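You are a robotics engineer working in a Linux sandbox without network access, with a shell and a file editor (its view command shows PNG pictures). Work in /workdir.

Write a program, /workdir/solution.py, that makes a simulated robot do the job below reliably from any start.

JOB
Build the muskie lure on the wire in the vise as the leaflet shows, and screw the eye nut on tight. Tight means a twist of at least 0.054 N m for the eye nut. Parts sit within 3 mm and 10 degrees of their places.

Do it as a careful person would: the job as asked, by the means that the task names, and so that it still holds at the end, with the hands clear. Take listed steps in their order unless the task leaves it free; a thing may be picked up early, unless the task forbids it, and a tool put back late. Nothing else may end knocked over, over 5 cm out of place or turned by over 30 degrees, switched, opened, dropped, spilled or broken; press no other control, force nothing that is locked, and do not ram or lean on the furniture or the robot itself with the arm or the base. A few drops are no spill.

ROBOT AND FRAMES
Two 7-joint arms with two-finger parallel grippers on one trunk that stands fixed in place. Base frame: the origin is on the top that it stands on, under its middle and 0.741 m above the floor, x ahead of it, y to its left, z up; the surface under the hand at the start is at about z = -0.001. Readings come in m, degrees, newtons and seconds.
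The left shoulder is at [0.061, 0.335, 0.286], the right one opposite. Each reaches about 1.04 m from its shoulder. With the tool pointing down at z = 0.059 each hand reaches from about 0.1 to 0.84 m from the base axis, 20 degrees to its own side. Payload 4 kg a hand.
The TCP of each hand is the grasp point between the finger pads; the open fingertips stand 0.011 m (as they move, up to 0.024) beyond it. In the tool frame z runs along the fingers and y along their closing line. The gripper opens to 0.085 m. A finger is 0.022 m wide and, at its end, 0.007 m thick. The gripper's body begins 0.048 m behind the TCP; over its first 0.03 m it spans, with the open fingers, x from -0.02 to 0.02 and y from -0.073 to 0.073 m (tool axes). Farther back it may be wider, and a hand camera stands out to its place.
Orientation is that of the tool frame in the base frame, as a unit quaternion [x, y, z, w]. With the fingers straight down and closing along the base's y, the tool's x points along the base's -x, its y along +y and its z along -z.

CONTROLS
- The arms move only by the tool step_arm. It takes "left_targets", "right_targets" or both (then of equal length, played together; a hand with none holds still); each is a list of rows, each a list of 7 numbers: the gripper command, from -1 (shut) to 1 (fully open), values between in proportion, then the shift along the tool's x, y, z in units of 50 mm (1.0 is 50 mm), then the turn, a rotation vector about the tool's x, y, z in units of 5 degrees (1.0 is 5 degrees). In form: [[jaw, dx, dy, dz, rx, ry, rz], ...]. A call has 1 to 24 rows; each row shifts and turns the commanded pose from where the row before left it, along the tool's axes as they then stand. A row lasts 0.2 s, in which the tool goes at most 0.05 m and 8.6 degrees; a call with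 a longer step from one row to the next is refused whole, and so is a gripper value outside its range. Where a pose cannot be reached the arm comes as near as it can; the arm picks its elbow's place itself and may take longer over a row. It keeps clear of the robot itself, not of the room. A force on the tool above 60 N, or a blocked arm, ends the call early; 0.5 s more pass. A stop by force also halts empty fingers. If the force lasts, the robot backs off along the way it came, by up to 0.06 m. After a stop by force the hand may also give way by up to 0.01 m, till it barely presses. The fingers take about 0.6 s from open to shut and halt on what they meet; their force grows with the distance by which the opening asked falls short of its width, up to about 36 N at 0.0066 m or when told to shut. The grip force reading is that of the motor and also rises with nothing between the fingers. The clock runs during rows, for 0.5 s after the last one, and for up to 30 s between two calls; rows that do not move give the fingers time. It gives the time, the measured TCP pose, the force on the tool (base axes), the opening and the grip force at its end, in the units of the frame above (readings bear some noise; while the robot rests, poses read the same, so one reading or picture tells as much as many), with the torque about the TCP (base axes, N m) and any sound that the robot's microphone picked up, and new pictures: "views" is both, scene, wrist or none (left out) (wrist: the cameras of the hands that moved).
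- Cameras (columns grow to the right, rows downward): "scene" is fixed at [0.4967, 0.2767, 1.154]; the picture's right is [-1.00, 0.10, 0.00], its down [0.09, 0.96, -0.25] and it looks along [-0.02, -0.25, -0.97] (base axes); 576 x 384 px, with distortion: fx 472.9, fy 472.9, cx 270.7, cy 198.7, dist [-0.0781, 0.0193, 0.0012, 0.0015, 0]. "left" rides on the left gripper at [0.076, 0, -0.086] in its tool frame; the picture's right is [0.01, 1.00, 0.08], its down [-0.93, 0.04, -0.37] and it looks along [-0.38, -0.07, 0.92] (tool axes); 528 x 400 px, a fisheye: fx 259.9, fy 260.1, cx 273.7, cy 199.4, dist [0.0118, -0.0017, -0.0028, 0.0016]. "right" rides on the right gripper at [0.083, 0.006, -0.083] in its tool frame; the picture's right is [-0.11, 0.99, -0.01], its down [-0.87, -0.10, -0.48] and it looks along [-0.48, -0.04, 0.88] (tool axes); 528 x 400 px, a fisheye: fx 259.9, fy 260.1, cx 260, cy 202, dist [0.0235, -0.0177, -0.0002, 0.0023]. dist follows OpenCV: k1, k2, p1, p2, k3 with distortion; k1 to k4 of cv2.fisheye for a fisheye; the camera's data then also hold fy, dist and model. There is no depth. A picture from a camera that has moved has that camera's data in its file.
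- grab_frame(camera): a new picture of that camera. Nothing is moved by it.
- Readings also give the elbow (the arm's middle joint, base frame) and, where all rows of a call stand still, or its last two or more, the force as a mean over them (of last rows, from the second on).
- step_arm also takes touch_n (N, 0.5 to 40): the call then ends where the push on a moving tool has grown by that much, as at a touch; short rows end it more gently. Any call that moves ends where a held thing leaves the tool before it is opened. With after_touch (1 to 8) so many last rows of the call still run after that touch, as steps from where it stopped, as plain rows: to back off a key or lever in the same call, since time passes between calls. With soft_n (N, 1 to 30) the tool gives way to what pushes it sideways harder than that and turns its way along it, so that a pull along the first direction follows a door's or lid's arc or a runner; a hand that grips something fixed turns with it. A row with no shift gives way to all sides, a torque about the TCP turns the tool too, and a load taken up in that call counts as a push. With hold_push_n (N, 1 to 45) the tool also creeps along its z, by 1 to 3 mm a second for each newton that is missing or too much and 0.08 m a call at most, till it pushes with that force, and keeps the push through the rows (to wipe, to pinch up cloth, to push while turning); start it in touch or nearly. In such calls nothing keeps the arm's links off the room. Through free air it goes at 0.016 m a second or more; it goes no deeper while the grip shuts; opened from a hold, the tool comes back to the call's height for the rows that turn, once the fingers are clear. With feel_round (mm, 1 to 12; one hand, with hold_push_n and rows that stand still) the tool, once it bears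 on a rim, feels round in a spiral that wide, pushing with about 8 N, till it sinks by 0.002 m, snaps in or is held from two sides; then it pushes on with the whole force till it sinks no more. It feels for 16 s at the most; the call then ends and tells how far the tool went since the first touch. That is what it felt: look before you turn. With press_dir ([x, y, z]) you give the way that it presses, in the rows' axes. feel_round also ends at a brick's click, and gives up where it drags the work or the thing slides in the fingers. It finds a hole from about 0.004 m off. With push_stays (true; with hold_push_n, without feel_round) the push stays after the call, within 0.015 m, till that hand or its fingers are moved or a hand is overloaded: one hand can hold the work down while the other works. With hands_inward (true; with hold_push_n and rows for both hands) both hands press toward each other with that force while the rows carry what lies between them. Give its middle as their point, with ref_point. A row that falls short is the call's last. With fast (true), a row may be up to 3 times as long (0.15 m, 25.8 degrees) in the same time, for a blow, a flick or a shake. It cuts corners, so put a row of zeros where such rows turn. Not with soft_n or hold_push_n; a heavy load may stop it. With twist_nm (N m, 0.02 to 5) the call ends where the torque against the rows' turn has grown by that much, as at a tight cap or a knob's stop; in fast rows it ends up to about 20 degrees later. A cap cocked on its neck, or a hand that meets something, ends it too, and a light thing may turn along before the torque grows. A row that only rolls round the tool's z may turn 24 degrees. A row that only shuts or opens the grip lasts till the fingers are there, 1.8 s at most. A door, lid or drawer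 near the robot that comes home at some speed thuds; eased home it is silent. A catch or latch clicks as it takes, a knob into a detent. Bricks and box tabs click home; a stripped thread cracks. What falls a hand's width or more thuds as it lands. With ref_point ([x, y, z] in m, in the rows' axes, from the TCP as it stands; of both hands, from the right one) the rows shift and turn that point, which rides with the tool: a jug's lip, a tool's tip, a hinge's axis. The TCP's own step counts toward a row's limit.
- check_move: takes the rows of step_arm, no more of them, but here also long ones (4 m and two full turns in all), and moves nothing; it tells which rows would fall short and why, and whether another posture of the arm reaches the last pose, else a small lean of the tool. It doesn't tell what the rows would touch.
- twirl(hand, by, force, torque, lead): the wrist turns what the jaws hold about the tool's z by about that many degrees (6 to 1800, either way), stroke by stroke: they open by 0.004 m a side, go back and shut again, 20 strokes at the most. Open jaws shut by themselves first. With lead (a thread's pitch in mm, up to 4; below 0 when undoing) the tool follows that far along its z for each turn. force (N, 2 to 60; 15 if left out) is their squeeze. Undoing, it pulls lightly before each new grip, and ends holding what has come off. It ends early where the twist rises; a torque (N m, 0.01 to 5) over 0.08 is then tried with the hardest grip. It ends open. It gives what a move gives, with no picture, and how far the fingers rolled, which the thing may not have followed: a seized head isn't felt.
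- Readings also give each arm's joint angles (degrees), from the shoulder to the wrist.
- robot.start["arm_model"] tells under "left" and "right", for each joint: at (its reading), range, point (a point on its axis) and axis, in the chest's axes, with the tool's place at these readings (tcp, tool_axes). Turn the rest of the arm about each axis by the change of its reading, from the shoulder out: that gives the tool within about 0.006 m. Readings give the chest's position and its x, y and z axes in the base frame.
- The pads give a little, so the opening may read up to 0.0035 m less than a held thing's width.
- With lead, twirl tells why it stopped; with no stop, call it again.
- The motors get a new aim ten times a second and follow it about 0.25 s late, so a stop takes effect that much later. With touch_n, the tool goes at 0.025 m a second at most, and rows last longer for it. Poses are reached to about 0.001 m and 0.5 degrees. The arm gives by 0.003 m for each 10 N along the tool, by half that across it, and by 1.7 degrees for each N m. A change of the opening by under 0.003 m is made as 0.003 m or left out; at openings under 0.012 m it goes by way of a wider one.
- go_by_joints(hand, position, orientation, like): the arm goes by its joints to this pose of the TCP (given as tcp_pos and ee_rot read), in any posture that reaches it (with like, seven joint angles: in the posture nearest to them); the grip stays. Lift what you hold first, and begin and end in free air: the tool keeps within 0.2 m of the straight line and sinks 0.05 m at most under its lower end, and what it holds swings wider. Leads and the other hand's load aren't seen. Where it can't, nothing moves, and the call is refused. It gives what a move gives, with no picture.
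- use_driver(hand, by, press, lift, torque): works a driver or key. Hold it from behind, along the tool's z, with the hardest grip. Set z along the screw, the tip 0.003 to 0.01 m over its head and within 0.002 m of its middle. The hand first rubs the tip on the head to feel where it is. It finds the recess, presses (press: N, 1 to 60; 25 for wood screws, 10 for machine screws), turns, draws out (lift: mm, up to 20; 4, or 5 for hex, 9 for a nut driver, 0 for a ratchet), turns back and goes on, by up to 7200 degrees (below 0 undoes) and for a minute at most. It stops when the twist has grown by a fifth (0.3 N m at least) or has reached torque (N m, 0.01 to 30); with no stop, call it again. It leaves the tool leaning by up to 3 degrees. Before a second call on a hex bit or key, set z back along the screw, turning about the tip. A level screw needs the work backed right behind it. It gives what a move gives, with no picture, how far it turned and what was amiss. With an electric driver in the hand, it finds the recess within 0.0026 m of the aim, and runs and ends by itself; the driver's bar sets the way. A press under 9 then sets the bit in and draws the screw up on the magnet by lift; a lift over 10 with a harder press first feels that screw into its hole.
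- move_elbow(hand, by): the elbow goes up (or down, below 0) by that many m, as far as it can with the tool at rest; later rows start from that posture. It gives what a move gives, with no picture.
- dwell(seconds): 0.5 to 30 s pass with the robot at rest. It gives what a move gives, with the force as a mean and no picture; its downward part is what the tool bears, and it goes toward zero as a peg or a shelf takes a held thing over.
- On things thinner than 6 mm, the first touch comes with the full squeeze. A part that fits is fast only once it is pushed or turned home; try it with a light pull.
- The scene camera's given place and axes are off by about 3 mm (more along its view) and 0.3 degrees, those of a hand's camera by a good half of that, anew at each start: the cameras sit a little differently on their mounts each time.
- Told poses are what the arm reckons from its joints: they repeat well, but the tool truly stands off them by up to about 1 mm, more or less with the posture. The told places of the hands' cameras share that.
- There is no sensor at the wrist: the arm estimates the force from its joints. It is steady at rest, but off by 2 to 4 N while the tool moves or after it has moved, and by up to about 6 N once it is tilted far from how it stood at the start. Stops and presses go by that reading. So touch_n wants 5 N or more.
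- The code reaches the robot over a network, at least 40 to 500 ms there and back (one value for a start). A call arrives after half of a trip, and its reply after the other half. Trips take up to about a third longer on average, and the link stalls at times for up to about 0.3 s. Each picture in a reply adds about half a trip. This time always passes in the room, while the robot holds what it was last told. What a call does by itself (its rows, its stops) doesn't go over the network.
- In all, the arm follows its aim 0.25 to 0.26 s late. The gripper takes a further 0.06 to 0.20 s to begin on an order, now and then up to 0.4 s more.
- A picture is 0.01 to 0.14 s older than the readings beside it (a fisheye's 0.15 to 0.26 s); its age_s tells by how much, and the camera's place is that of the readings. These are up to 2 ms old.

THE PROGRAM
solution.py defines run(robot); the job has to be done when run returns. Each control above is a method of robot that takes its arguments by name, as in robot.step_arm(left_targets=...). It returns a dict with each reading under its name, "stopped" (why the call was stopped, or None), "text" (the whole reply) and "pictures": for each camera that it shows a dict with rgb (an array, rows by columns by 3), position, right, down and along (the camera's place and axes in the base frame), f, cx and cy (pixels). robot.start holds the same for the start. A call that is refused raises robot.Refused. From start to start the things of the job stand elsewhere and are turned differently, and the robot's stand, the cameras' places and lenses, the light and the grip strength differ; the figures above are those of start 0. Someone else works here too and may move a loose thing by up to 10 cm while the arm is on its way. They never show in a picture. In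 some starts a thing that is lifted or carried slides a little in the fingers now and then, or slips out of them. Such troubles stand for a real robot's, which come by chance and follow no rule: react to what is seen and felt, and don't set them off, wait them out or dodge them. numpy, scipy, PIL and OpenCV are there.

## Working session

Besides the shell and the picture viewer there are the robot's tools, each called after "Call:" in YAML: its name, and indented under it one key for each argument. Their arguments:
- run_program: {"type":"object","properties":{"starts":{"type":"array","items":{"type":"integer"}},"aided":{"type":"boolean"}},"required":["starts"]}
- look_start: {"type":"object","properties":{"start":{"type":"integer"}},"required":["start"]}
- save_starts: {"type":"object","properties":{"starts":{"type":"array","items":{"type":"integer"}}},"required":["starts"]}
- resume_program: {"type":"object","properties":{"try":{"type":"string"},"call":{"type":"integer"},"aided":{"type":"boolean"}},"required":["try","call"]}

Start 0 reads:
time: 0.0
left_tcp_pos: [0.3574, 0.1163, 0.3751]
left_ee_rot: [0.0, 1.0, 0.0, 0.0]
left_contact_force: [0.0, 0.0, 0.0]
left_moment: [0.0, 0.0, 0.0]
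left_opening: 0.0851
left_grip_force: 0.1
left_joint angles: [15.3, 8.4, -24.0, 85.6, 3.4, 86.7, 140.8]
left_elbow: [0.1191, 0.32, 0.702]
right_tcp_pos: [0.3284, -0.1831, 0.4647]
right_ee_rot: [0.0, 1.0, 0.0, 0.0]
right_contact_force: [0.0, 0.0, 0.0]
right_moment: [0.0, 0.0, 0.0]
right_opening: 0.0851
right_grip_force: 0.1
right_joint angles: [34.1, -0.3, 5.7, 77.9, 0.0, 102.4, 151.6]
right_elbow: [0.0621, -0.3349, 0.707]
chest position: [-0.0, 0.0001, 0.2859]
chest axes: [[1.0, 0.0, 0.0], [0.0, 1.0, 0.0], [0.0, 0.0, 1.0]]
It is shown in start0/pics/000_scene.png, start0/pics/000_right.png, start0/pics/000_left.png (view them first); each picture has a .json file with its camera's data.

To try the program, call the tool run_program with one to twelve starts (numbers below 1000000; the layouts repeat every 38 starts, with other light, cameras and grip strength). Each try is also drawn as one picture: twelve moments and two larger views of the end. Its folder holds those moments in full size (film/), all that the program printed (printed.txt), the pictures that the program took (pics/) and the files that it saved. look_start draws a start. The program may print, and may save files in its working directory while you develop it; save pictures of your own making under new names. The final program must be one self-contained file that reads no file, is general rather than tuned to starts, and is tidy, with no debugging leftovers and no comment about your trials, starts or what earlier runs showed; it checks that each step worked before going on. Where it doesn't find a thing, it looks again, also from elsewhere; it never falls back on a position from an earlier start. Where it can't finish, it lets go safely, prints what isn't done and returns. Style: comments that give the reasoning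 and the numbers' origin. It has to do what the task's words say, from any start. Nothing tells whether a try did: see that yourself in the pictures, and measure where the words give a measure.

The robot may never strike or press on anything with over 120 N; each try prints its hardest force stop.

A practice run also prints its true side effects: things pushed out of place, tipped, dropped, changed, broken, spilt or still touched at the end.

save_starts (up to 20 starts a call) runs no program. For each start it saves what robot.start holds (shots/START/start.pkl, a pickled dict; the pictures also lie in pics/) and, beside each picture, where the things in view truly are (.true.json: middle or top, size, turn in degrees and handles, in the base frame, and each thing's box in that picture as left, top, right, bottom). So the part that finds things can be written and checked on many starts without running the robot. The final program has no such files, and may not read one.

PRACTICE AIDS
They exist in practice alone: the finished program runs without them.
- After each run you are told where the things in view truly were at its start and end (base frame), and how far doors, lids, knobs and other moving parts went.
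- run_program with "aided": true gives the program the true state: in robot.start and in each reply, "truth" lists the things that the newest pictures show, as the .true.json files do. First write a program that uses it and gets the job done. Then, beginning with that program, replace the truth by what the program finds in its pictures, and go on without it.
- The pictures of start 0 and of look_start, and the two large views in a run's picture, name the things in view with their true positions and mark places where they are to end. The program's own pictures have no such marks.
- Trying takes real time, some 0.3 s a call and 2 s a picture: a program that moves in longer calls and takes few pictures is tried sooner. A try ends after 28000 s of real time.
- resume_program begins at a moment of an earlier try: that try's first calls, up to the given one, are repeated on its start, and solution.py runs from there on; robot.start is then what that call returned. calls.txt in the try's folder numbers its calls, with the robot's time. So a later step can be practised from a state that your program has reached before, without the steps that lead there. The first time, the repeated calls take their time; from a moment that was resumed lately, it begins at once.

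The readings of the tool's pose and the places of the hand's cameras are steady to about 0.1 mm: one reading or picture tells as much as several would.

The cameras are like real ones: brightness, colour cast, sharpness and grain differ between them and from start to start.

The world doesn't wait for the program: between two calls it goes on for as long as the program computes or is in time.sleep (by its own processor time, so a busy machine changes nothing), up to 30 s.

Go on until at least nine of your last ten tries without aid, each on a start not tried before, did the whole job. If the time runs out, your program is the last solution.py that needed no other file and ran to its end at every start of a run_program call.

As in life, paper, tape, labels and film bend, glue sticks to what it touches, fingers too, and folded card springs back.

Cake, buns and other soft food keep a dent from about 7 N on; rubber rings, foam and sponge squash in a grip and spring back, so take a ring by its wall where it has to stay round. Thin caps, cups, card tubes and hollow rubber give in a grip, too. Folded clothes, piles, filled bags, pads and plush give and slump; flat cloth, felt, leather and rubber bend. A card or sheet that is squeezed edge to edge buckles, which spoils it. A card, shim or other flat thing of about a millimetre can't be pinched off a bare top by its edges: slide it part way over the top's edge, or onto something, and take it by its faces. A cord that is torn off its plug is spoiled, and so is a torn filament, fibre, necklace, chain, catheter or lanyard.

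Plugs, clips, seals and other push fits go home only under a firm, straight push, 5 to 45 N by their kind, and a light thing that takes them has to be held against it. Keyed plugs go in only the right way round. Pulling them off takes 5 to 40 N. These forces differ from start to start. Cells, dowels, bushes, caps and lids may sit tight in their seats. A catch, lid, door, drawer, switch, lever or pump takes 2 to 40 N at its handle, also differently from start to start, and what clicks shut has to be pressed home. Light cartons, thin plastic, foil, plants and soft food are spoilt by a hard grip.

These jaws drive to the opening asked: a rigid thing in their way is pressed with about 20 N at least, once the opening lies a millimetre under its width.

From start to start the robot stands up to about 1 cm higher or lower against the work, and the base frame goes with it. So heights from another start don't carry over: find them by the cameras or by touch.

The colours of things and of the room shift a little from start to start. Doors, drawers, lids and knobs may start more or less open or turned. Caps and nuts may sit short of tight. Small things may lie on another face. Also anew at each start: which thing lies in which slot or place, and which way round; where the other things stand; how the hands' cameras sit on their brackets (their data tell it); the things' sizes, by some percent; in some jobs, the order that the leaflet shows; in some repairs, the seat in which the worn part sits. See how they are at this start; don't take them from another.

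```bash
cd /workdir; ls -laR . | head -50; cat start0/pics/*.json; nproc; free -g; python3 -c "import cv2, scipy, numpy; print(cv2.__version__, scipy.__version__, numpy.__version__)"; pip list 2>/dev/null | head -80
```

```text
.:
total 16
drwxr-xr-x  4 agent agent 4096 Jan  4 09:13 .
drwxr-xr-x 22 root  root  4096 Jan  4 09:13 ..
drwxr-xr-x  2 agent agent 4096 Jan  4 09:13 pics
drwxr-xr-x  3 agent agent 4096 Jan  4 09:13 start0

./pics:
total 8
drwxr-xr-x 2 agent agent 4096 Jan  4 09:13 .
drwxr-xr-x 4 agent agent 4096 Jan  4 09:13 ..

./start0:
total 12
drwxr-xr-x 3 agent agent 4096 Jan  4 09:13 .
drwxr-xr-x 4 agent agent 4096 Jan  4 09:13 ..
drwxr-xr-x 2 agent agent 4096 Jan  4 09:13 pics

./start0/pics:
total 952
drwxr-xr-x 2 agent agent   4096 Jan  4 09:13 .
drwxr-xr-x 3 agent agent   4096 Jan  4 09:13 ..
-rw-r--r-- 1 agent agent    276 Jan  1  1970 000_left.json
-rw-r--r-- 1 agent agent 322521 Jan  1  1970 000_left.png
-rw-r--r-- 1 agent agent    276 Jan  1  1970 000_right.json
-rw-r--r-- 1 agent agent 306687 Jan  1  1970 000_right.png
-rw-r--r-- 1 agent agent    273 Jan  1  1970 000_scene.json
-rw-r--r-- 1 agent agent 321683 Jan  1  1970 000_scene.png
{"position": [0.2805, 0.1157, 0.4618], "right": [-0.011, 0.9968, -0.0794], "down": [0.9262, 0.0401, 0.3747], "along": [0.3766, -0.0694, -0.9238], "f": 259.9, "cx": 273.7, "cy": 199.4, "fy": 260.1, "dist": [0.0118, -0.0017, -0.0028, 0.0016], "model": "fisheye", "age_s": 0.215}{"position": [0.2461, -0.1778, 0.5467], "right": [0.1114, 0.9937, 0.0106], "down": [0.8706, -0.1029, 0.4812], "along": [0.4793, -0.0443, -0.8766], "f": 259.9, "cx": 260.0, "cy": 202.0, "fy": 260.1, "dist": [0.0235, -0.0177, -0.0002, 0.0023], "model": "fisheye", "age_s": 0.18}{"position": [0.4967, 0.2767, 1.154], "right": [-0.9953, 0.0973, 0.0], "down":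 [0.094, 0.9625, -0.2546], "along": [-0.0248, -0.2534, -0.967], "f": 472.9, "cx": 270.7, "cy": 198.7, "fy": 472.9, "dist": [-0.0781, 0.0193, 0.0012, 0.0015, 0], "model": "radial", "age_s": 0.086}2
               total        used        free      shared  buff/cache   available
Mem:               3           0           3           0           0           3
Swap:              0           0           0
4.12.0 1.16.1 2.3.5
```

View /workdir/start0/pics/000_scene.png

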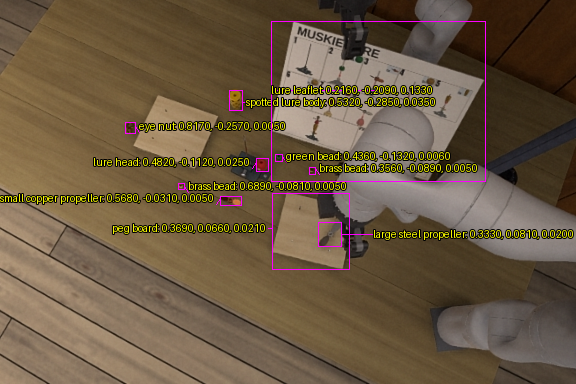

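View /workdir/start0/pics/000_right.png

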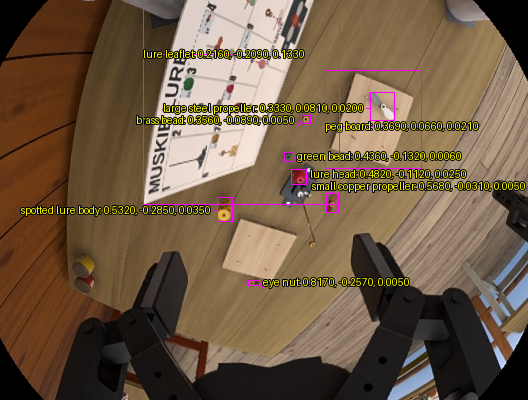

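View /workdir/start0/pics/000_left.png

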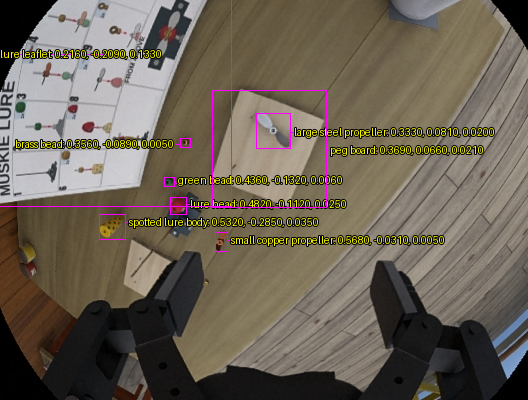

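Call:
save_starts:
  starts: [0,1,2,3,4,5,6,7,8,9,10,11,12,13,14,15,16,17,18,19]

```text
shots/0: start.pkl, pics/000_scene.true.json, pics/000_right.true.json, pics/000_left.true.json
shots/1: start.pkl, pics/000_scene.true.json, pics/000_right.true.json, pics/000_left.true.json
shots/2: start.pkl, pics/000_scene.true.json, pics/000_right.true.json, pics/000_left.true.json
shots/3: start.pkl, pics/000_scene.true.json, pics/000_right.true.json, pics/000_left.true.json
shots/4: start.pkl, pics/000_scene.true.json, pics/000_right.true.json, pics/000_left.true.json
shots/5: start.pkl, pics/000_scene.true.json, pics/000_right.true.json, pics/000_left.true.json
shots/6: start.pkl, pics/000_scene.true.json, pics/000_right.true.json, pics/000_left.true.json
shots/7: start.pkl, pics/000_scene.true.json, pics/000_right.true.json, pics/000_left.true.json
shots/8: start.pkl, pics/000_scene.true.json, pics/000_right.true.json, pics/000_left.true.json
shots/9: start.pkl, pics/000_scene.true.json, pics/000_right.true.json, pics/000_left.true.json
shots/10: start.pkl, pics/000_scene.true.json, pics/000_right.true.json, pics/000_left.true.json
shots/11: start.pkl, pics/000_scene.true.json, pics/000_right.true.json, pics/000_left.true.json
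shots/12: start.pkl, pics/000_scene.true.json, pics/000_right.true.json, pics/000_left.true.json
shots/13: start.pkl, pics/000_scene.true.json, pics/000_right.true.json, pics/000_left.true.json
shots/14: start.pkl, pics/000_scene.true.json, pics/000_right.true.json, pics/000_left.true.json
shots/15: start.pkl, pics/000_scene.true.json, pics/000_right.true.json, pics/000_left.true.json
shots/16: start.pkl, pics/000_scene.true.json, pics/000_right.true.json, pics/000_left.true.json
shots/17: start.pkl, pics/000_scene.true.json, pics/000_right.true.json, pics/000_left.true.json
shots/18: start.pkl, pics/000_scene.true.json, pics/000_right.true.json, pics/000_left.true.json
shots/19: start.pkl, pics/000_scene.true.json, pics/000_right.true.json, pics/000_left.true.json
```

Call:
save_starts:
  starts: [20,21,22,23,24,25,26,27,28,29,30,31,32,33,34,35,36,37,38,39]

```text
shots/20: start.pkl, pics/000_scene.true.json, pics/000_right.true.json, pics/000_left.true.json
shots/21: start.pkl, pics/000_scene.true.json, pics/000_right.true.json, pics/000_left.true.json
shots/22: start.pkl, pics/000_scene.true.json, pics/000_right.true.json, pics/000_left.true.json
shots/23: start.pkl, pics/000_scene.true.json, pics/000_right.true.json, pics/000_left.true.json
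shots/24: start.pkl, pics/000_scene.true.json, pics/000_right.true.json, pics/000_left.true.json
shots/25: start.pkl, pics/000_scene.true.json, pics/000_right.true.json, pics/000_left.true.json
shots/26: start.pkl, pics/000_scene.true.json, pics/000_right.true.json, pics/000_left.true.json
shots/27: start.pkl, pics/000_scene.true.json, pics/000_right.true.json, pics/000_left.true.json
shots/28: start.pkl, pics/000_scene.true.json, pics/000_right.true.json, pics/000_left.true.json
shots/29: start.pkl, pics/000_scene.true.json, pics/000_right.true.json, pics/000_left.true.json
shots/30: start.pkl, pics/000_scene.true.json, pics/000_right.true.json, pics/000_left.true.json
shots/31: start.pkl, pics/000_scene.true.json, pics/000_right.true.json, pics/000_left.true.json
shots/32: start.pkl, pics/000_scene.true.json, pics/000_right.true.json, pics/000_left.true.json
shots/33: start.pkl, pics/000_scene.true.json, pics/000_right.true.json, pics/000_left.true.json
shots/34: start.pkl, pics/000_scene.true.json, pics/000_right.true.json, pics/000_left.true.json
shots/35: start.pkl, pics/000_scene.true.json, pics/000_right.true.json, pics/000_left.true.json
shots/36: start.pkl, pics/000_scene.true.json, pics/000_right.true.json, pics/000_left.true.json
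shots/37: start.pkl, pics/000_scene.true.json, pics/000_right.true.json, pics/000_left.true.json
shots/38: start.pkl, pics/000_scene.true.json, pics/000_right.true.json, pics/000_left.true.json
shots/39: start.pkl, pics/000_scene.true.json, pics/000_right.true.json, pics/000_left.true.json
```

```bash
cd /workdir; mkdir -p dev view; cat > dev/truth.py <<'E'
import json,glob,numpy as np
def things(s):
    out={}
    for c in ['scene','left','right']:
        for t in json.load(open(f'/workdir/shots/{s}/pics/000_{c}.true.json'))['things']:
            out[(t['name'],tuple(t.get('centre',t.get('top',[]))))]=t
    return sorted(out.values(),key=lambda t:t['name'])
if __name__=='__main__':
    import sys
    for s in range(int(sys.argv[1]),int(sys.argv[2])):
        print('---',s)
        for t in things(s):
            print('  ',t['name'],{k:v for k,v in t.items() if k not in('name','box')}.values().__repr__()[13:-2])
E
python3 dev/truth.py 0 10
```

```text
--- 0
   brass bead [0.689, -0.081, 0.005], [0.015, 0.015, 0.011], -142.0, 0, [-0.001, 0.01]
   brass bead [0.356, -0.089, 0.005], [0.015, 0.015, 0.011], -89.0, 0, [-0.001, 0.01]
   eye nut [0.817, -0.257, 0.005], [0.023, 0.014, 0.032], -2.0, 103, [-0.006, 0.015]
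   green bead [0.436, -0.132, 0.006], [0.017, 0.017, 0.014], 153.0, 0, [-0.001, 0.014]
   large steel propeller [0.333, 0.081, 0.02], [0.078, 0.018, 0.012], -137.0, 0, [0.014, 0.026]
   lure head [0.482, -0.112, 0.025], [0.031, 0.031, 0.031], 149.0, 0, [0.009, 0.04]
   lure leaflet [0.216, -0.209, 0.133], [0.424, 0.194, 0.268], 155.0, 0, [-0.001, 0.267]
   peg board [0.369, 0.066, 0.021], [0.175, 0.155, 0.043], 160.0, 0, [-0.001, 0.042]
   small copper propeller [0.568, -0.031, 0.005], [0.054, 0.015, 0.012], -23.0, 0, [-0.001, 0.012]
   spotted lure body [0.532, -0.285, 0.035], [0.031, 0.031, 0.072], -43.0, 0, [-0.001, 0.071]
--- 1
   brass bead [0.188, 0.206, -0.004], [0.015, 0.015, 0.011], -125.0, 0, [-0.009, 0.002]
   brass bead [0.302, 0.061, -0.004], [0.015, 0.015, 0.011], -107.0, 0, [-0.009, 0.002]
   eye nut [0.277, 0.232, -0.004], [0.022, 0.014, 0.032], 33.0, 103, [-0.014, 0.006]
   green bead [0.303, 0.098, -0.002], [0.017, 0.017, 0.014], -67.0, 0, [-0.009, 0.005]
   large steel propeller [0.374, 0.017, 0.011], [0.077, 0.018, 0.012], -109.0, 0, [0.005, 0.017]
   lure head [0.275, 0.446, 0.02], [0.03, 0.03, 0.03], 26.0, 0, [0.005, 0.035]
   lure leaflet [0.612, -0.106, 0.13], [0.44, 0.202, 0.278], -87.0, 0, [-0.009, 0.269]
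   peg board [0.251, 0.374, 0.002], [0.172, 0.152, 0.022], -73.0, 0, [-0.009, 0.013]
   small copper propeller [0.177, 0.414, 0.011], [0.053, 0.014, 0.012], -37.0, 1, [0.005, 0.017]
   spotted lure body [0.281, -0.149, 0.026], [0.03, 0.03, 0.071], 158.0, 0, [-0.009, 0.062]
--- 2
   brass bead [0.387, -0.068, 0.001], [0.015, 0.015, 0.011], -14.0, 0, [-0.005, 0.006]
   brass bead [0.218, 0.051, 0.001], [0.015, 0.015, 0.011], 6.0, 0, [-0.005, 0.006]
   eye nut [0.372, 0.316, 0.0], [0.023, 0.015, 0.033], -144.0, 103, [-0.01, 0.011]
   green bead [0.174, 0.046, 0.002], [0.017, 0.017, 0.015], 123.0, 0, [-0.005, 0.01]
   large steel propeller [0.045, -0.129, 0.001], [0.079, 0.019, 0.013], -153.0, 0, [-0.005, 0.007]
   lure head [0.313, 0.224, 0.025], [0.031, 0.031, 0.031], 132.0, 0, [0.01, 0.041]
   lure leaflet [0.573, -0.235, 0.128], [0.422, 0.194, 0.267], -77.0, 0, [-0.005, 0.262]
   peg board [0.28, 0.212, 0.006], [0.177, 0.157, 0.023], -112.0, 0, [-0.005, 0.018]
   peg board [0.311, -0.254, 0.017], [0.177, 0.157, 0.044], -84.0, 0, [-0.005, 0.039]
   small copper propeller [0.425, 0.038, 0.001], [0.054, 0.015, 0.013], 160.0, 0, [-0.005, 0.007]
   spotted lure body [0.238, -0.065, 0.031], [0.031, 0.031, 0.073], -134.0, 0, [-0.005, 0.068]
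--- 3
   brass bead [0.373, -0.167, -0.004], [0.014, 0.014, 0.01], 37.0, 0, [-0.009, 0.002]
   brass bead [0.588, -0.133, 0.01], [0.014, 0.014, 0.01], 11.0, 0, [0.004, 0.015]
   eye nut [0.432, -0.042, -0.004], [0.021, 0.013, 0.03], 127.0, 103, [-0.013, 0.006]
   green bead [0.615, 0.013, -0.002], [0.016, 0.016, 0.013], 113.0, 0, [-0.009, 0.004]
   large steel propeller [0.688, -0.005, -0.003], [0.071, 0.017, 0.011], 177.0, 0, [-0.009, 0.003]
   lure head [0.477, 0.002, 0.005], [0.028, 0.028, 0.028], -30.0, 0, [-0.009, 0.019]
   peg board [0.222, -0.024, 0.002], [0.16, 0.141, 0.021], 5.0, 0, [-0.009, 0.012]
   small copper propeller [0.332, -0.219, -0.003], [0.049, 0.013, 0.011], 129.0, 0, [-0.009, 0.003]
   spotted lure body [0.378, -0.013, 0.024], [0.028, 0.028, 0.066], -119.0, 0, [-0.009, 0.057]
--- 4
   brass bead [0.061, -0.159, 0.014], [0.014, 0.014, 0.01], 15.0, 0, [0.009, 0.02]
   brass bead [0.494, -0.07, 0.001], [0.014, 0.014, 0.01], -174.0, 0, [-0.004, 0.006]
   eye nut [0.349, -0.061, 0.001], [0.021, 0.013, 0.03], -79.0, 103, [-0.009, 0.011]
   green bead [0.611, -0.293, 0.003], [0.016, 0.016, 0.013], 111.0, 0, [-0.004, 0.009]
   large steel propeller [0.413, -0.097, 0.002], [0.071, 0.017, 0.011], -90.0, 0, [-0.004, 0.007]
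   lure head [0.251, -0.223, 0.01], [0.028, 0.028, 0.028], 104.0, 0, [-0.004, 0.024]
   lure leaflet [0.59, 0.059, 0.133], [0.432, 0.198, 0.273], -7.0, 0, [-0.004, 0.269]
   peg board [0.537, -0.177, 0.016], [0.16, 0.141, 0.039], 35.0, 0, [-0.004, 0.036]
   small copper propeller [0.338, -0.16, 0.002], [0.049, 0.013, 0.011], 131.0, 0, [-0.004, 0.007]
   spotted lure body [0.228, -0.025, 0.029], [0.028, 0.028, 0.066], -4.0, 0, [-0.004, 0.062]
--- 5
   brass bead [0.447, -0.001, 0.005], [0.016, 0.016, 0.012], -173.0, 0, [-0.001, 0.011]
   brass bead [0.313, 0.133, 0.005], [0.016, 0.016, 0.012], 128.0, 0, [-0.001, 0.011]
   eye nut [0.135, 0.057, 0.004], [0.024, 0.015, 0.034], -152.0, 103, [-0.007, 0.015]
   green bead [0.595, 0.234, 0.021], [0.018, 0.018, 0.015], -47.0, 0, [0.014, 0.029]
   large steel propeller [0.438, -0.076, 0.005], [0.082, 0.019, 0.013], 133.0, 0, [-0.001, 0.012]
   lure head [0.344, -0.009, 0.018], [0.032, 0.032, 0.032], -167.0, 17, [-0.003, 0.039]
   lure leaflet [0.396, 0.493, 0.124], [0.397, 0.182, 0.251], 38.0, 0, [-0.001, 0.249]
   peg board [0.191, -0.056, 0.011], [0.183, 0.162, 0.024], 32.0, 0, [-0.001, 0.022]
   peg board [0.521, 0.22, 0.021], [0.183, 0.162, 0.045], 3.0, 0, [-0.001, 0.044]
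   small copper propeller [0.282, -0.239, 0.005], [0.056, 0.015, 0.013], -7.0, 0, [-0.001, 0.012]
   spotted lure body [0.576, 0.198, 0.052], [0.032, 0.032, 0.075], -42.0, 0, [0.014, 0.089]
--- 6
   brass bead [0.584, -0.043, -0.002], [0.015, 0.015, 0.011], -115.0, 0, [-0.007, 0.004]
   eye nut [0.553, -0.118, -0.002], [0.023, 0.015, 0.033], 83.0, 103, [-0.012, 0.009]
   green bead [0.64, -0.107, 0.0], [0.017, 0.017, 0.015], 10.0, 0, [-0.007, 0.007]
   large steel propeller [0.396, 0.003, 0.014], [0.079, 0.018, 0.012], -172.0, 0, [0.007, 0.02]
   lure head [0.712, 0.0, 0.008], [0.031, 0.031, 0.031], -93.0, 0, [-0.007, 0.024]
   lure leaflet [0.411, -0.302, 0.12], [0.403, 0.185, 0.255], 163.0, 0, [-0.007, 0.248]
   peg board [0.408, 0.036, 0.015], [0.177, 0.156, 0.044], -173.0, 0, [-0.007, 0.036]
   small copper propeller [0.999, -0.07, -0.001], [0.054, 0.015, 0.012], -110.0, 0, [-0.007, 0.005]
   spotted lure body [0.629, 0.119, 0.029], [0.031, 0.031, 0.073], 90.0, 0, [-0.007, 0.065]
--- 7
   brass bead [0.281, 0.147, 0.013], [0.015, 0.015, 0.011], 77.0, 0, [0.008, 0.019]
   brass bead [0.158, -0.102, -0.001], [0.015, 0.015, 0.011], -142.0, 0, [-0.007, 0.005]
   eye nut [0.179, 0.043, -0.001], [0.023, 0.015, 0.033], -42.0, 103, [-0.012, 0.009]
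   green bead [0.264, 0.056, 0.0], [0.018, 0.018, 0.015], 136.0, 0, [-0.007, 0.008]
   large steel propeller [0.325, -0.224, 0.014], [0.079, 0.019, 0.013], -91.0, 0, [0.008, 0.02]
   lure head [0.294, 0.249, 0.009], [0.031, 0.031, 0.031], -48.0, 0, [-0.007, 0.024]
   lure leaflet [0.629, -0.166, 0.121], [0.405, 0.186, 0.256], -59.0, 0, [-0.007, 0.249]
   peg board [0.258, -0.282, 0.015], [0.178, 0.157, 0.044], -83.0, 0, [-0.007, 0.037]
   small copper propeller [0.437, 0.173, -0.001], [0.054, 0.015, 0.013], 103.0, 0, [-0.007, 0.006]
   spotted lure body [0.322, 0.028, 0.03], [0.031, 0.031, 0.073], -128.0, 0, [-0.007, 0.066]
--- 8
   brass bead [0.413, -0.056, 0.0], [0.015, 0.015, 0.011], -68.0, 0, [-0.005, 0.006]
   brass bead [0.276, 0.215, 0.0], [0.015, 0.015, 0.011], 74.0, 0, [-0.005, 0.006]
   eye nut [0.524, -0.265, 0.0], [0.022, 0.014, 0.032], 69.0, 103, [-0.01, 0.01]
   green bead [0.181, -0.022, 0.002], [0.017, 0.017, 0.014], 101.0, 0, [-0.005, 0.009]
   large steel propeller [0.135, -0.171, 0.001], [0.076, 0.018, 0.012], -33.0, 0, [-0.005, 0.007]
   lure head [0.475, -0.173, 0.01], [0.03, 0.03, 0.03], -105.0, 0, [-0.005, 0.025]
   peg board [0.355, -0.318, 0.006], [0.17, 0.15, 0.022], 176.0, 0, [-0.005, 0.017]
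   small copper propeller [0.234, -0.146, 0.001], [0.052, 0.014, 0.012], 61.0, 0, [-0.005, 0.007]
   spotted lure body [0.173, -0.083, 0.03], [0.03, 0.03, 0.07], -144.0, 0, [-0.005, 0.065]
--- 9
   brass bead [0.156, 0.162, 0.003], [0.015, 0.015, 0.011], 47.0, 0, [-0.003, 0.008]
   brass bead [0.266, -0.087, 0.017], [0.015, 0.015, 0.011], -162.0, 0, [0.011, 0.022]
   eye nut [0.398, 0.077, 0.002], [0.022, 0.014, 0.032], -159.0, 103, [-0.008, 0.013]
   green bead [0.379, -0.12, 0.018], [0.017, 0.017, 0.014], 14.0, 0, [0.011, 0.025]
   large steel propeller [0.353, 0.17, 0.003], [0.078, 0.018, 0.012], -130.0, 0, [-0.003, 0.009]
   lure head [0.375, 0.401, 0.027], [0.031, 0.031, 0.031], -64.0, 0, [0.011, 0.042]
   lure leaflet [0.538, -0.208, 0.128], [0.414, 0.19, 0.261], -103.0, 0, [-0.003, 0.258]
   peg board [0.308, -0.126, 0.018], [0.173, 0.153, 0.043], -104.0, 0, [-0.003, 0.04]
   peg board [0.336, 0.345, 0.008], [0.173, 0.153, 0.022], -57.0, 0, [-0.003, 0.019]
   small copper propeller [0.419, 0.147, 0.003], [0.053, 0.014, 0.012], -103.0, 0, [-0.003, 0.009]
   spotted lure body [0.244, 0.067, 0.033], [0.031, 0.031, 0.071], 135.0, 0, [-0.003, 0.068]
```

```bash
cd /workdir; cat > dev/mont.py <<'E'
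import cv2,numpy as np,sys
def mont(ims,cols,out,scale=1):
    ims=[cv2.imread(i) if isinstance(i,str) else i for i in ims]
    h=max(i.shape[0] for i in ims); w=max(i.shape[1] for i in ims)
    rows=(len(ims)+cols-1)//cols
    M=np.zeros((rows*h,cols*w,3),np.uint8)
    for k,i in enumerate(ims):
        if i.ndim==2: i=cv2.cvtColor(i,cv2.COLOR_GRAY2BGR)
        M[k//cols*h:k//cols*h+i.shape[0],k%cols*w:k%cols*w+i.shape[1]]=i
    if scale!=1: M=cv2.resize(M,None,fx=scale,fy=scale,interpolation=cv2.INTER_CUBIC if scale>1 else cv2.INTER_AREA)
    cv2.imwrite(out,M)
if __name__=='__main__':
    mont(sys.argv[4:],int(sys.argv[2]),sys.argv[1],float(sys.argv[3]))
E
python3 dev/mont.py view/a.png 3 1 shots/{0..8}/pics/000_scene.png; python3 dev/mont.py view/b.png 1 2.5 shots/0/pics/000_scene.png;python3 dev/mont.py view/c.png 1 2.5 shots/0/pics/000_left.png
```

```text
(no output)
```

View /workdir/view/a.png

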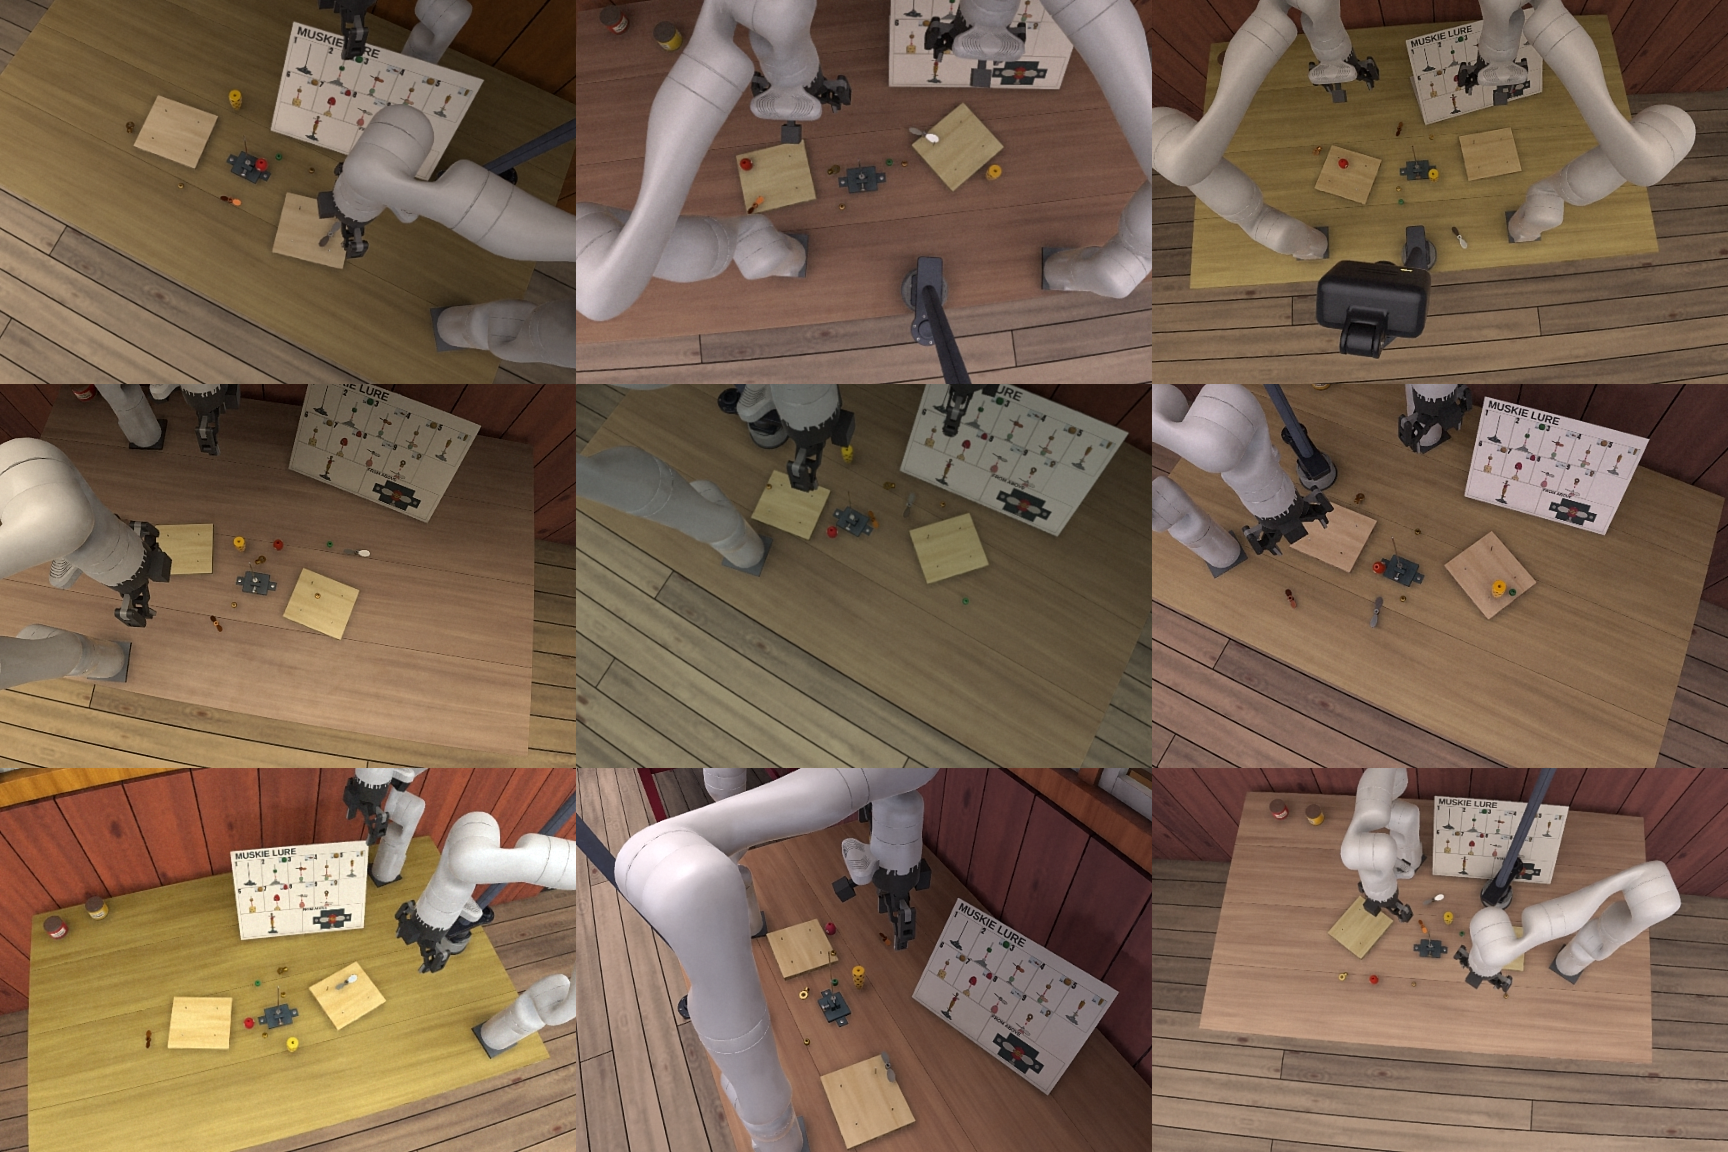

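View /workdir/view/c.png

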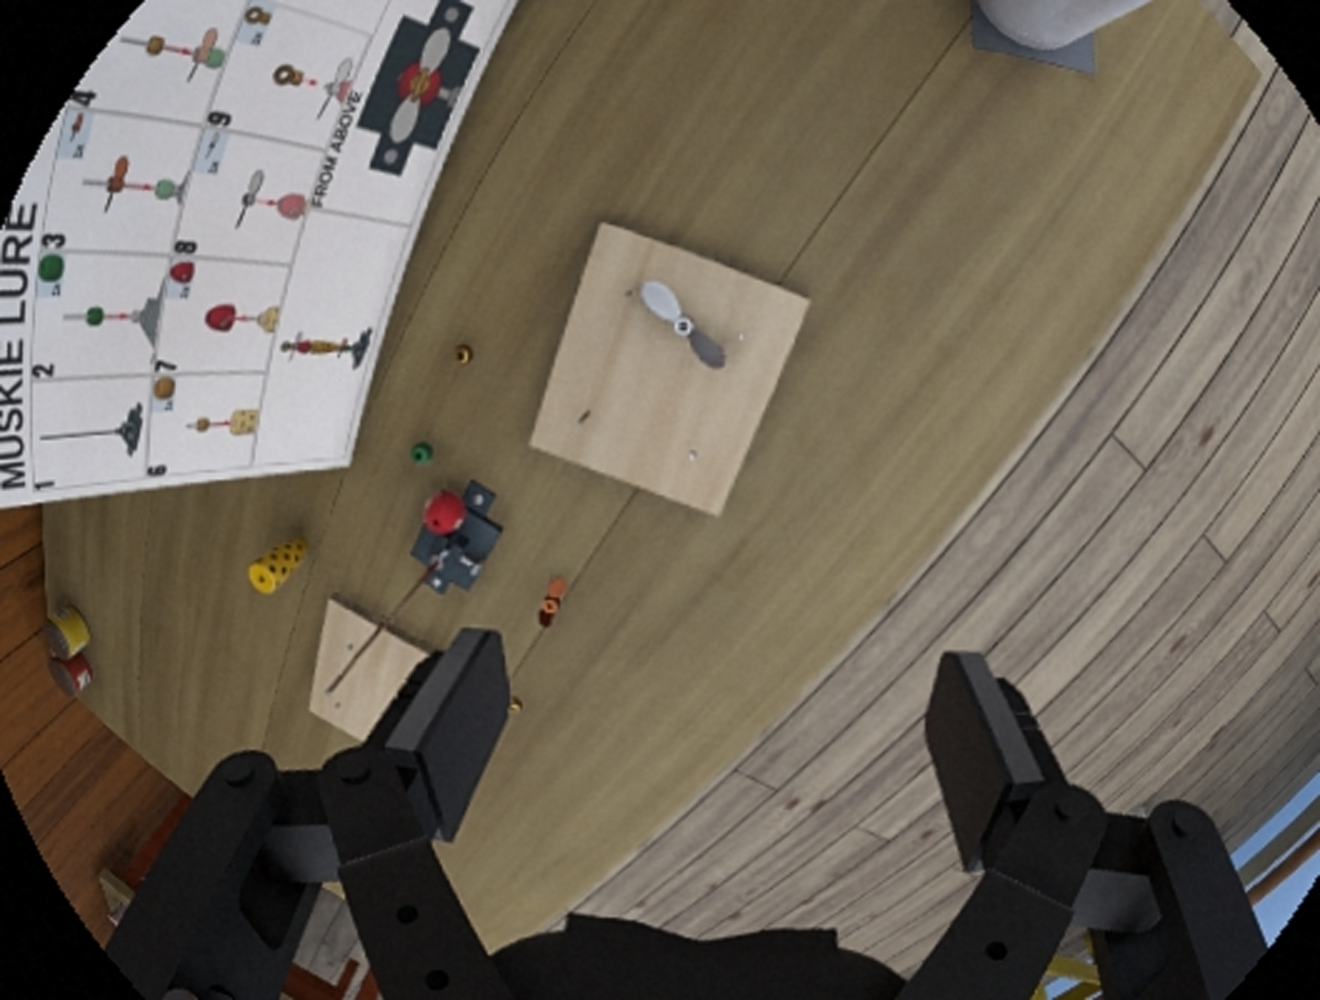

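```bash
cd /workdir; python3 dev/mont.py view/a.png 4 0.85 shots/{9..24}/pics/000_scene.png; python3 dev/mont.py view/b.png 4 0.85 shots/{25..39}/pics/000_scene.png; cat > dev/t2.py <<'E'
from truth import *
import pickle
ab={'brass bead':'br','eye nut':'nut','green bead':'gr','large steel propeller':'st','lure head':'hd','small copper propeller':'cu','spotted lure body':'bd','lure leaflet':'LF','peg board':'PB'}
for s in range(40):
    T=things(s)
    z0=min(t['foot_top_z'][0] for t in T if t['tilt']<5)
    print(s,'z0',z0,' '.join(f"{ab.get(t['name'],t['name'])}({t['centre'][0]:.2f},{t['centre'][1]:.2f}"+(f",^{(t['foot_top_z'][0]-z0)*1000:.0f}" if t['foot_top_z'][0]-z0>0.002 else '')+(f",T{t['tilt']}" if t['tilt']>1 else '')+')' for t in T if t['name']!='peg board'))
E
cd dev; python3 t2.py
```

```text
0 z0 -0.001 br(0.69,-0.08) br(0.36,-0.09) nut(0.82,-0.26,T103) gr(0.44,-0.13) st(0.33,0.08,^15) hd(0.48,-0.11,^10) LF(0.22,-0.21) cu(0.57,-0.03) bd(0.53,-0.28)
1 z0 -0.009 br(0.19,0.21) br(0.30,0.06) nut(0.28,0.23,T103) gr(0.30,0.10) st(0.37,0.02,^14) hd(0.28,0.45,^14) LF(0.61,-0.11) cu(0.18,0.41,^14) bd(0.28,-0.15)
2 z0 -0.005 br(0.39,-0.07) br(0.22,0.05) nut(0.37,0.32,T103) gr(0.17,0.05) st(0.04,-0.13) hd(0.31,0.22,^15) LF(0.57,-0.23) cu(0.42,0.04) bd(0.24,-0.07)
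3 z0 -0.009 br(0.37,-0.17) br(0.59,-0.13,^13) nut(0.43,-0.04,T103) gr(0.61,0.01) st(0.69,-0.01) hd(0.48,0.00) cu(0.33,-0.22) bd(0.38,-0.01)
4 z0 -0.004 br(0.06,-0.16,^13) br(0.49,-0.07) nut(0.35,-0.06,T103) gr(0.61,-0.29) st(0.41,-0.10) hd(0.25,-0.22) LF(0.59,0.06) cu(0.34,-0.16) bd(0.23,-0.03)
5 z0 -0.001 br(0.45,-0.00) br(0.31,0.13) nut(0.14,0.06,T103) gr(0.59,0.23,^15) st(0.44,-0.08) hd(0.34,-0.01,T17) LF(0.40,0.49) cu(0.28,-0.24) bd(0.58,0.20,^15)
6 z0 -0.007 br(0.58,-0.04) nut(0.55,-0.12,T103) gr(0.64,-0.11) st(0.40,0.00,^14) hd(0.71,0.00) LF(0.41,-0.30) cu(1.00,-0.07) bd(0.63,0.12)
7 z0 -0.007 br(0.28,0.15,^15) br(0.16,-0.10) nut(0.18,0.04,T103) gr(0.26,0.06) st(0.33,-0.22,^15) hd(0.29,0.25) LF(0.63,-0.17) cu(0.44,0.17) bd(0.32,0.03)
8 z0 -0.005 br(0.41,-0.06) br(0.28,0.21) nut(0.52,-0.27,T103) gr(0.18,-0.02) st(0.14,-0.17) hd(0.47,-0.17) cu(0.23,-0.15) bd(0.17,-0.08)
9 z0 -0.003 br(0.16,0.16) br(0.27,-0.09,^14) nut(0.40,0.08,T103) gr(0.38,-0.12,^14) st(0.35,0.17) hd(0.38,0.40,^14) LF(0.54,-0.21) cu(0.42,0.15) bd(0.24,0.07)
10 z0 -0.008 br(0.37,-0.33) br(0.46,-0.26) nut(0.31,-0.12,T103) gr(0.59,-0.45) st(0.35,-0.25,T180) hd(0.17,-0.19) cu(0.19,-0.12) bd(0.35,-0.14)
11 z0 -0.007 br(0.57,0.13) nut(0.72,0.06,T103) gr(0.51,-0.04) st(0.61,-0.03) hd(0.92,0.20,^14) LF(0.41,-0.28) cu(0.64,0.08,^10) bd(0.52,0.15)
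12 z0 -0.005 br(0.25,0.44) nut(0.18,0.35,T103) gr(0.42,0.04) st(0.20,-0.21) hd(0.38,0.35) LF(0.57,-0.21) cu(0.21,0.13) bd(0.17,-0.09)
13 z0 -0.006 br(0.24,-0.22) br(0.39,0.02) nut(0.17,0.09,T103) gr(0.47,0.08) st(0.54,0.11) hd(0.33,0.04,T100) LF(0.61,0.33) cu(0.09,-0.05) bd(0.68,-0.08)
14 z0 -0.002 br(0.28,-0.02) br(0.35,0.09) nut(0.48,-0.08,T103) gr(0.69,0.16) st(0.58,-0.06) hd(0.15,0.03,^14) cu(0.15,-0.17) bd(0.40,-0.08)
15 z0 0.0 nut(0.77,0.35,T103) gr(0.57,0.04) st(0.71,0.09) hd(0.59,0.14) LF(0.36,-0.17) cu(1.02,0.22) bd(0.55,0.28)
16 z0 -0.002 br(0.41,0.12) nut(0.25,-0.02,^8,T103) st(0.45,-0.17) hd(0.49,-0.00) cu(0.40,-0.11) bd(0.41,0.04)
17 z0 -0.003 br(0.19,0.01) br(0.22,-0.03) nut(0.17,0.14,T103) gr(0.03,-0.19) st(0.09,0.07) hd(0.45,0.22) LF(0.34,-0.34) cu(0.12,0.20) bd(0.08,-0.15,^14)
18 z0 -0.008 br(0.38,0.02,^10) nut(0.21,-0.12,^9,T103) gr(0.30,0.07) st(0.52,-0.06) hd(0.20,0.10) cu(0.35,0.08) bd(0.33,0.13)
19 z0 -0.008 br(-0.00,0.20) br(0.18,-0.25) nut(0.11,-0.07,T88) gr(0.22,-0.37) st(0.11,0.18,^15) hd(0.27,-0.12,^15) LF(0.58,-0.15) cu(0.25,-0.02) bd(0.25,0.07)
20 z0 -0.008 br(0.41,0.14) br(0.28,0.23) nut(0.18,0.11,T103) gr(0.30,0.18) st(0.25,0.33) hd(0.21,-0.16,^15) LF(0.25,0.58) cu(0.35,0.07) bd(0.48,0.43)
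21 z0 -0.01 br(0.43,0.36) br(0.27,0.10,^10) nut(0.30,0.23,T103) gr(0.33,-0.05,^14) st(0.36,-0.16,^14) hd(0.13,0.12) LF(0.55,-0.02) cu(0.01,0.20) bd(0.29,-0.13,^14)
22 z0 -0.009 br(0.24,-0.20) br(0.30,0.06) nut(0.41,-0.00,T103) gr(0.52,0.26,^15) st(0.61,0.09) hd(0.34,0.11) LF(0.44,0.44) cu(0.07,0.12) bd(0.45,0.22,^15)
23 z0 -0.005 br(0.54,0.25) br(0.46,0.23) nut(0.57,0.17,T78) gr(0.47,-0.01) st(0.61,0.01) hd(0.75,0.04) LF(0.41,-0.20) cu(0.75,0.38) bd(0.54,0.01)
24 z0 -0.008 br(0.15,-0.30) br(0.07,0.17) nut(0.32,-0.16,T103) gr(0.23,-0.06) st(0.34,-0.05) hd(0.41,-0.21) cu(0.21,-0.23) bd(0.24,0.06,^13)
25 z0 -0.005 br(0.17,-0.04) br(0.34,-0.22,T180) nut(0.39,0.12,^10,T103) gr(0.17,-0.38) st(0.41,-0.09) hd(0.31,-0.08,T108) LF(0.45,-0.45) cu(0.15,0.03) bd(0.38,-0.17)
26 z0 -0.001 br(0.03,0.06) br(0.08,-0.15) nut(0.37,0.17,^8,T103) gr(0.10,-0.06) st(0.19,0.14) hd(0.38,0.28,^13) LF(0.58,-0.26) cu(0.22,0.37) bd(0.31,-0.31)
27 z0 -0.006 br(0.34,0.02) br(0.53,-0.05,^13) nut(0.16,-0.15,T103) gr(0.43,-0.17) st(0.53,0.16) hd(0.42,0.08) LF(0.46,0.37) cu(0.15,0.03,^13) bd(0.74,0.02)
28 z0 -0.005 br(0.67,0.19) br(0.51,0.16,^11) nut(0.72,-0.06,T103) gr(0.62,0.09) st(0.34,-0.04) hd(0.67,0.05) LF(0.43,-0.18) cu(0.58,0.22) bd(0.42,-0.01)
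29 z0 -0.005 br(0.41,0.20) br(0.07,-0.25) nut(0.27,0.19,T103) gr(0.34,-0.07) st(0.43,-0.10) hd(0.18,0.15) LF(0.59,-0.15) cu(0.35,0.09) bd(0.16,0.03)
30 z0 -0.001 br(0.71,0.04) br(0.52,0.01) nut(0.67,0.08,T103) gr(0.50,0.11) st(0.58,0.02) hd(0.80,-0.02,^14) LF(0.36,-0.19) cu(0.67,-0.02) bd(0.68,-0.08)
31 z0 -0.006 br(0.20,-0.04,^13) br(0.69,0.02) nut(0.43,-0.12,T103) gr(0.84,0.02) st(0.53,-0.13) hd(0.56,0.10) cu(0.41,0.01) bd(0.72,-0.21)
32 z0 -0.001 br(0.16,0.09) br(0.16,-0.24) nut(0.31,0.37,T103) gr(0.25,-0.21) st(0.20,0.01) hd(0.40,0.39) LF(0.62,-0.20) cu(0.27,0.13,T34) bd(0.31,-0.14,^14)
33 z0 -0.004 br(0.54,-0.17,T180) br(0.82,-0.15,^14) nut(0.42,-0.07,^9,T103) gr(0.64,-0.18,^10) st(0.66,-0.06) hd(0.56,-0.05) cu(0.62,-0.28) bd(0.88,-0.13,^14)
34 z0 -0.009 br(0.23,-0.20) br(0.75,-0.10) nut(0.14,-0.18,T103) gr(0.44,0.00) st(0.36,0.04) hd(0.28,0.06) cu(0.13,0.00,^14) bd(0.67,-0.11,^14)
35 z0 -0.008 br(0.68,-0.04,^10) br(0.74,0.08) nut(0.60,0.00,T103) gr(0.70,0.06) st(0.38,-0.07,^14) hd(0.86,0.02) LF(0.46,-0.38) cu(0.66,-0.20) bd(0.64,0.01)
36 z0 -0.005 br(0.42,0.38) br(0.38,0.19) nut(0.38,0.37,T103) gr(0.18,-0.10,^13) st(0.28,0.06) hd(0.27,0.15,T108) LF(0.51,-0.10) cu(0.33,0.23) bd(0.24,0.00,^13)
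37 z0 -0.006 br(0.56,0.02) br(0.54,-0.12) nut(0.85,0.08,^9,T103) gr(0.48,0.18) st(0.57,0.21) hd(0.69,0.08) LF(0.48,-0.33) cu(0.83,-0.06) bd(0.68,-0.06)
38 z0 -0.001 br(0.69,-0.08) br(0.36,-0.09) nut(0.82,-0.26,T103) gr(0.44,-0.13) st(0.33,0.08,^15) hd(0.48,-0.11,^10) LF(0.22,-0.21) cu(0.57,-0.03) bd(0.53,-0.28)
39 z0 -0.009 br(0.19,0.21) br(0.30,0.06) nut(0.28,0.23,T103) gr(0.30,0.10) st(0.37,0.02,^14) hd(0.28,0.45,^14) cu(0.18,0.41,^14) bd(0.28,-0.15)
```

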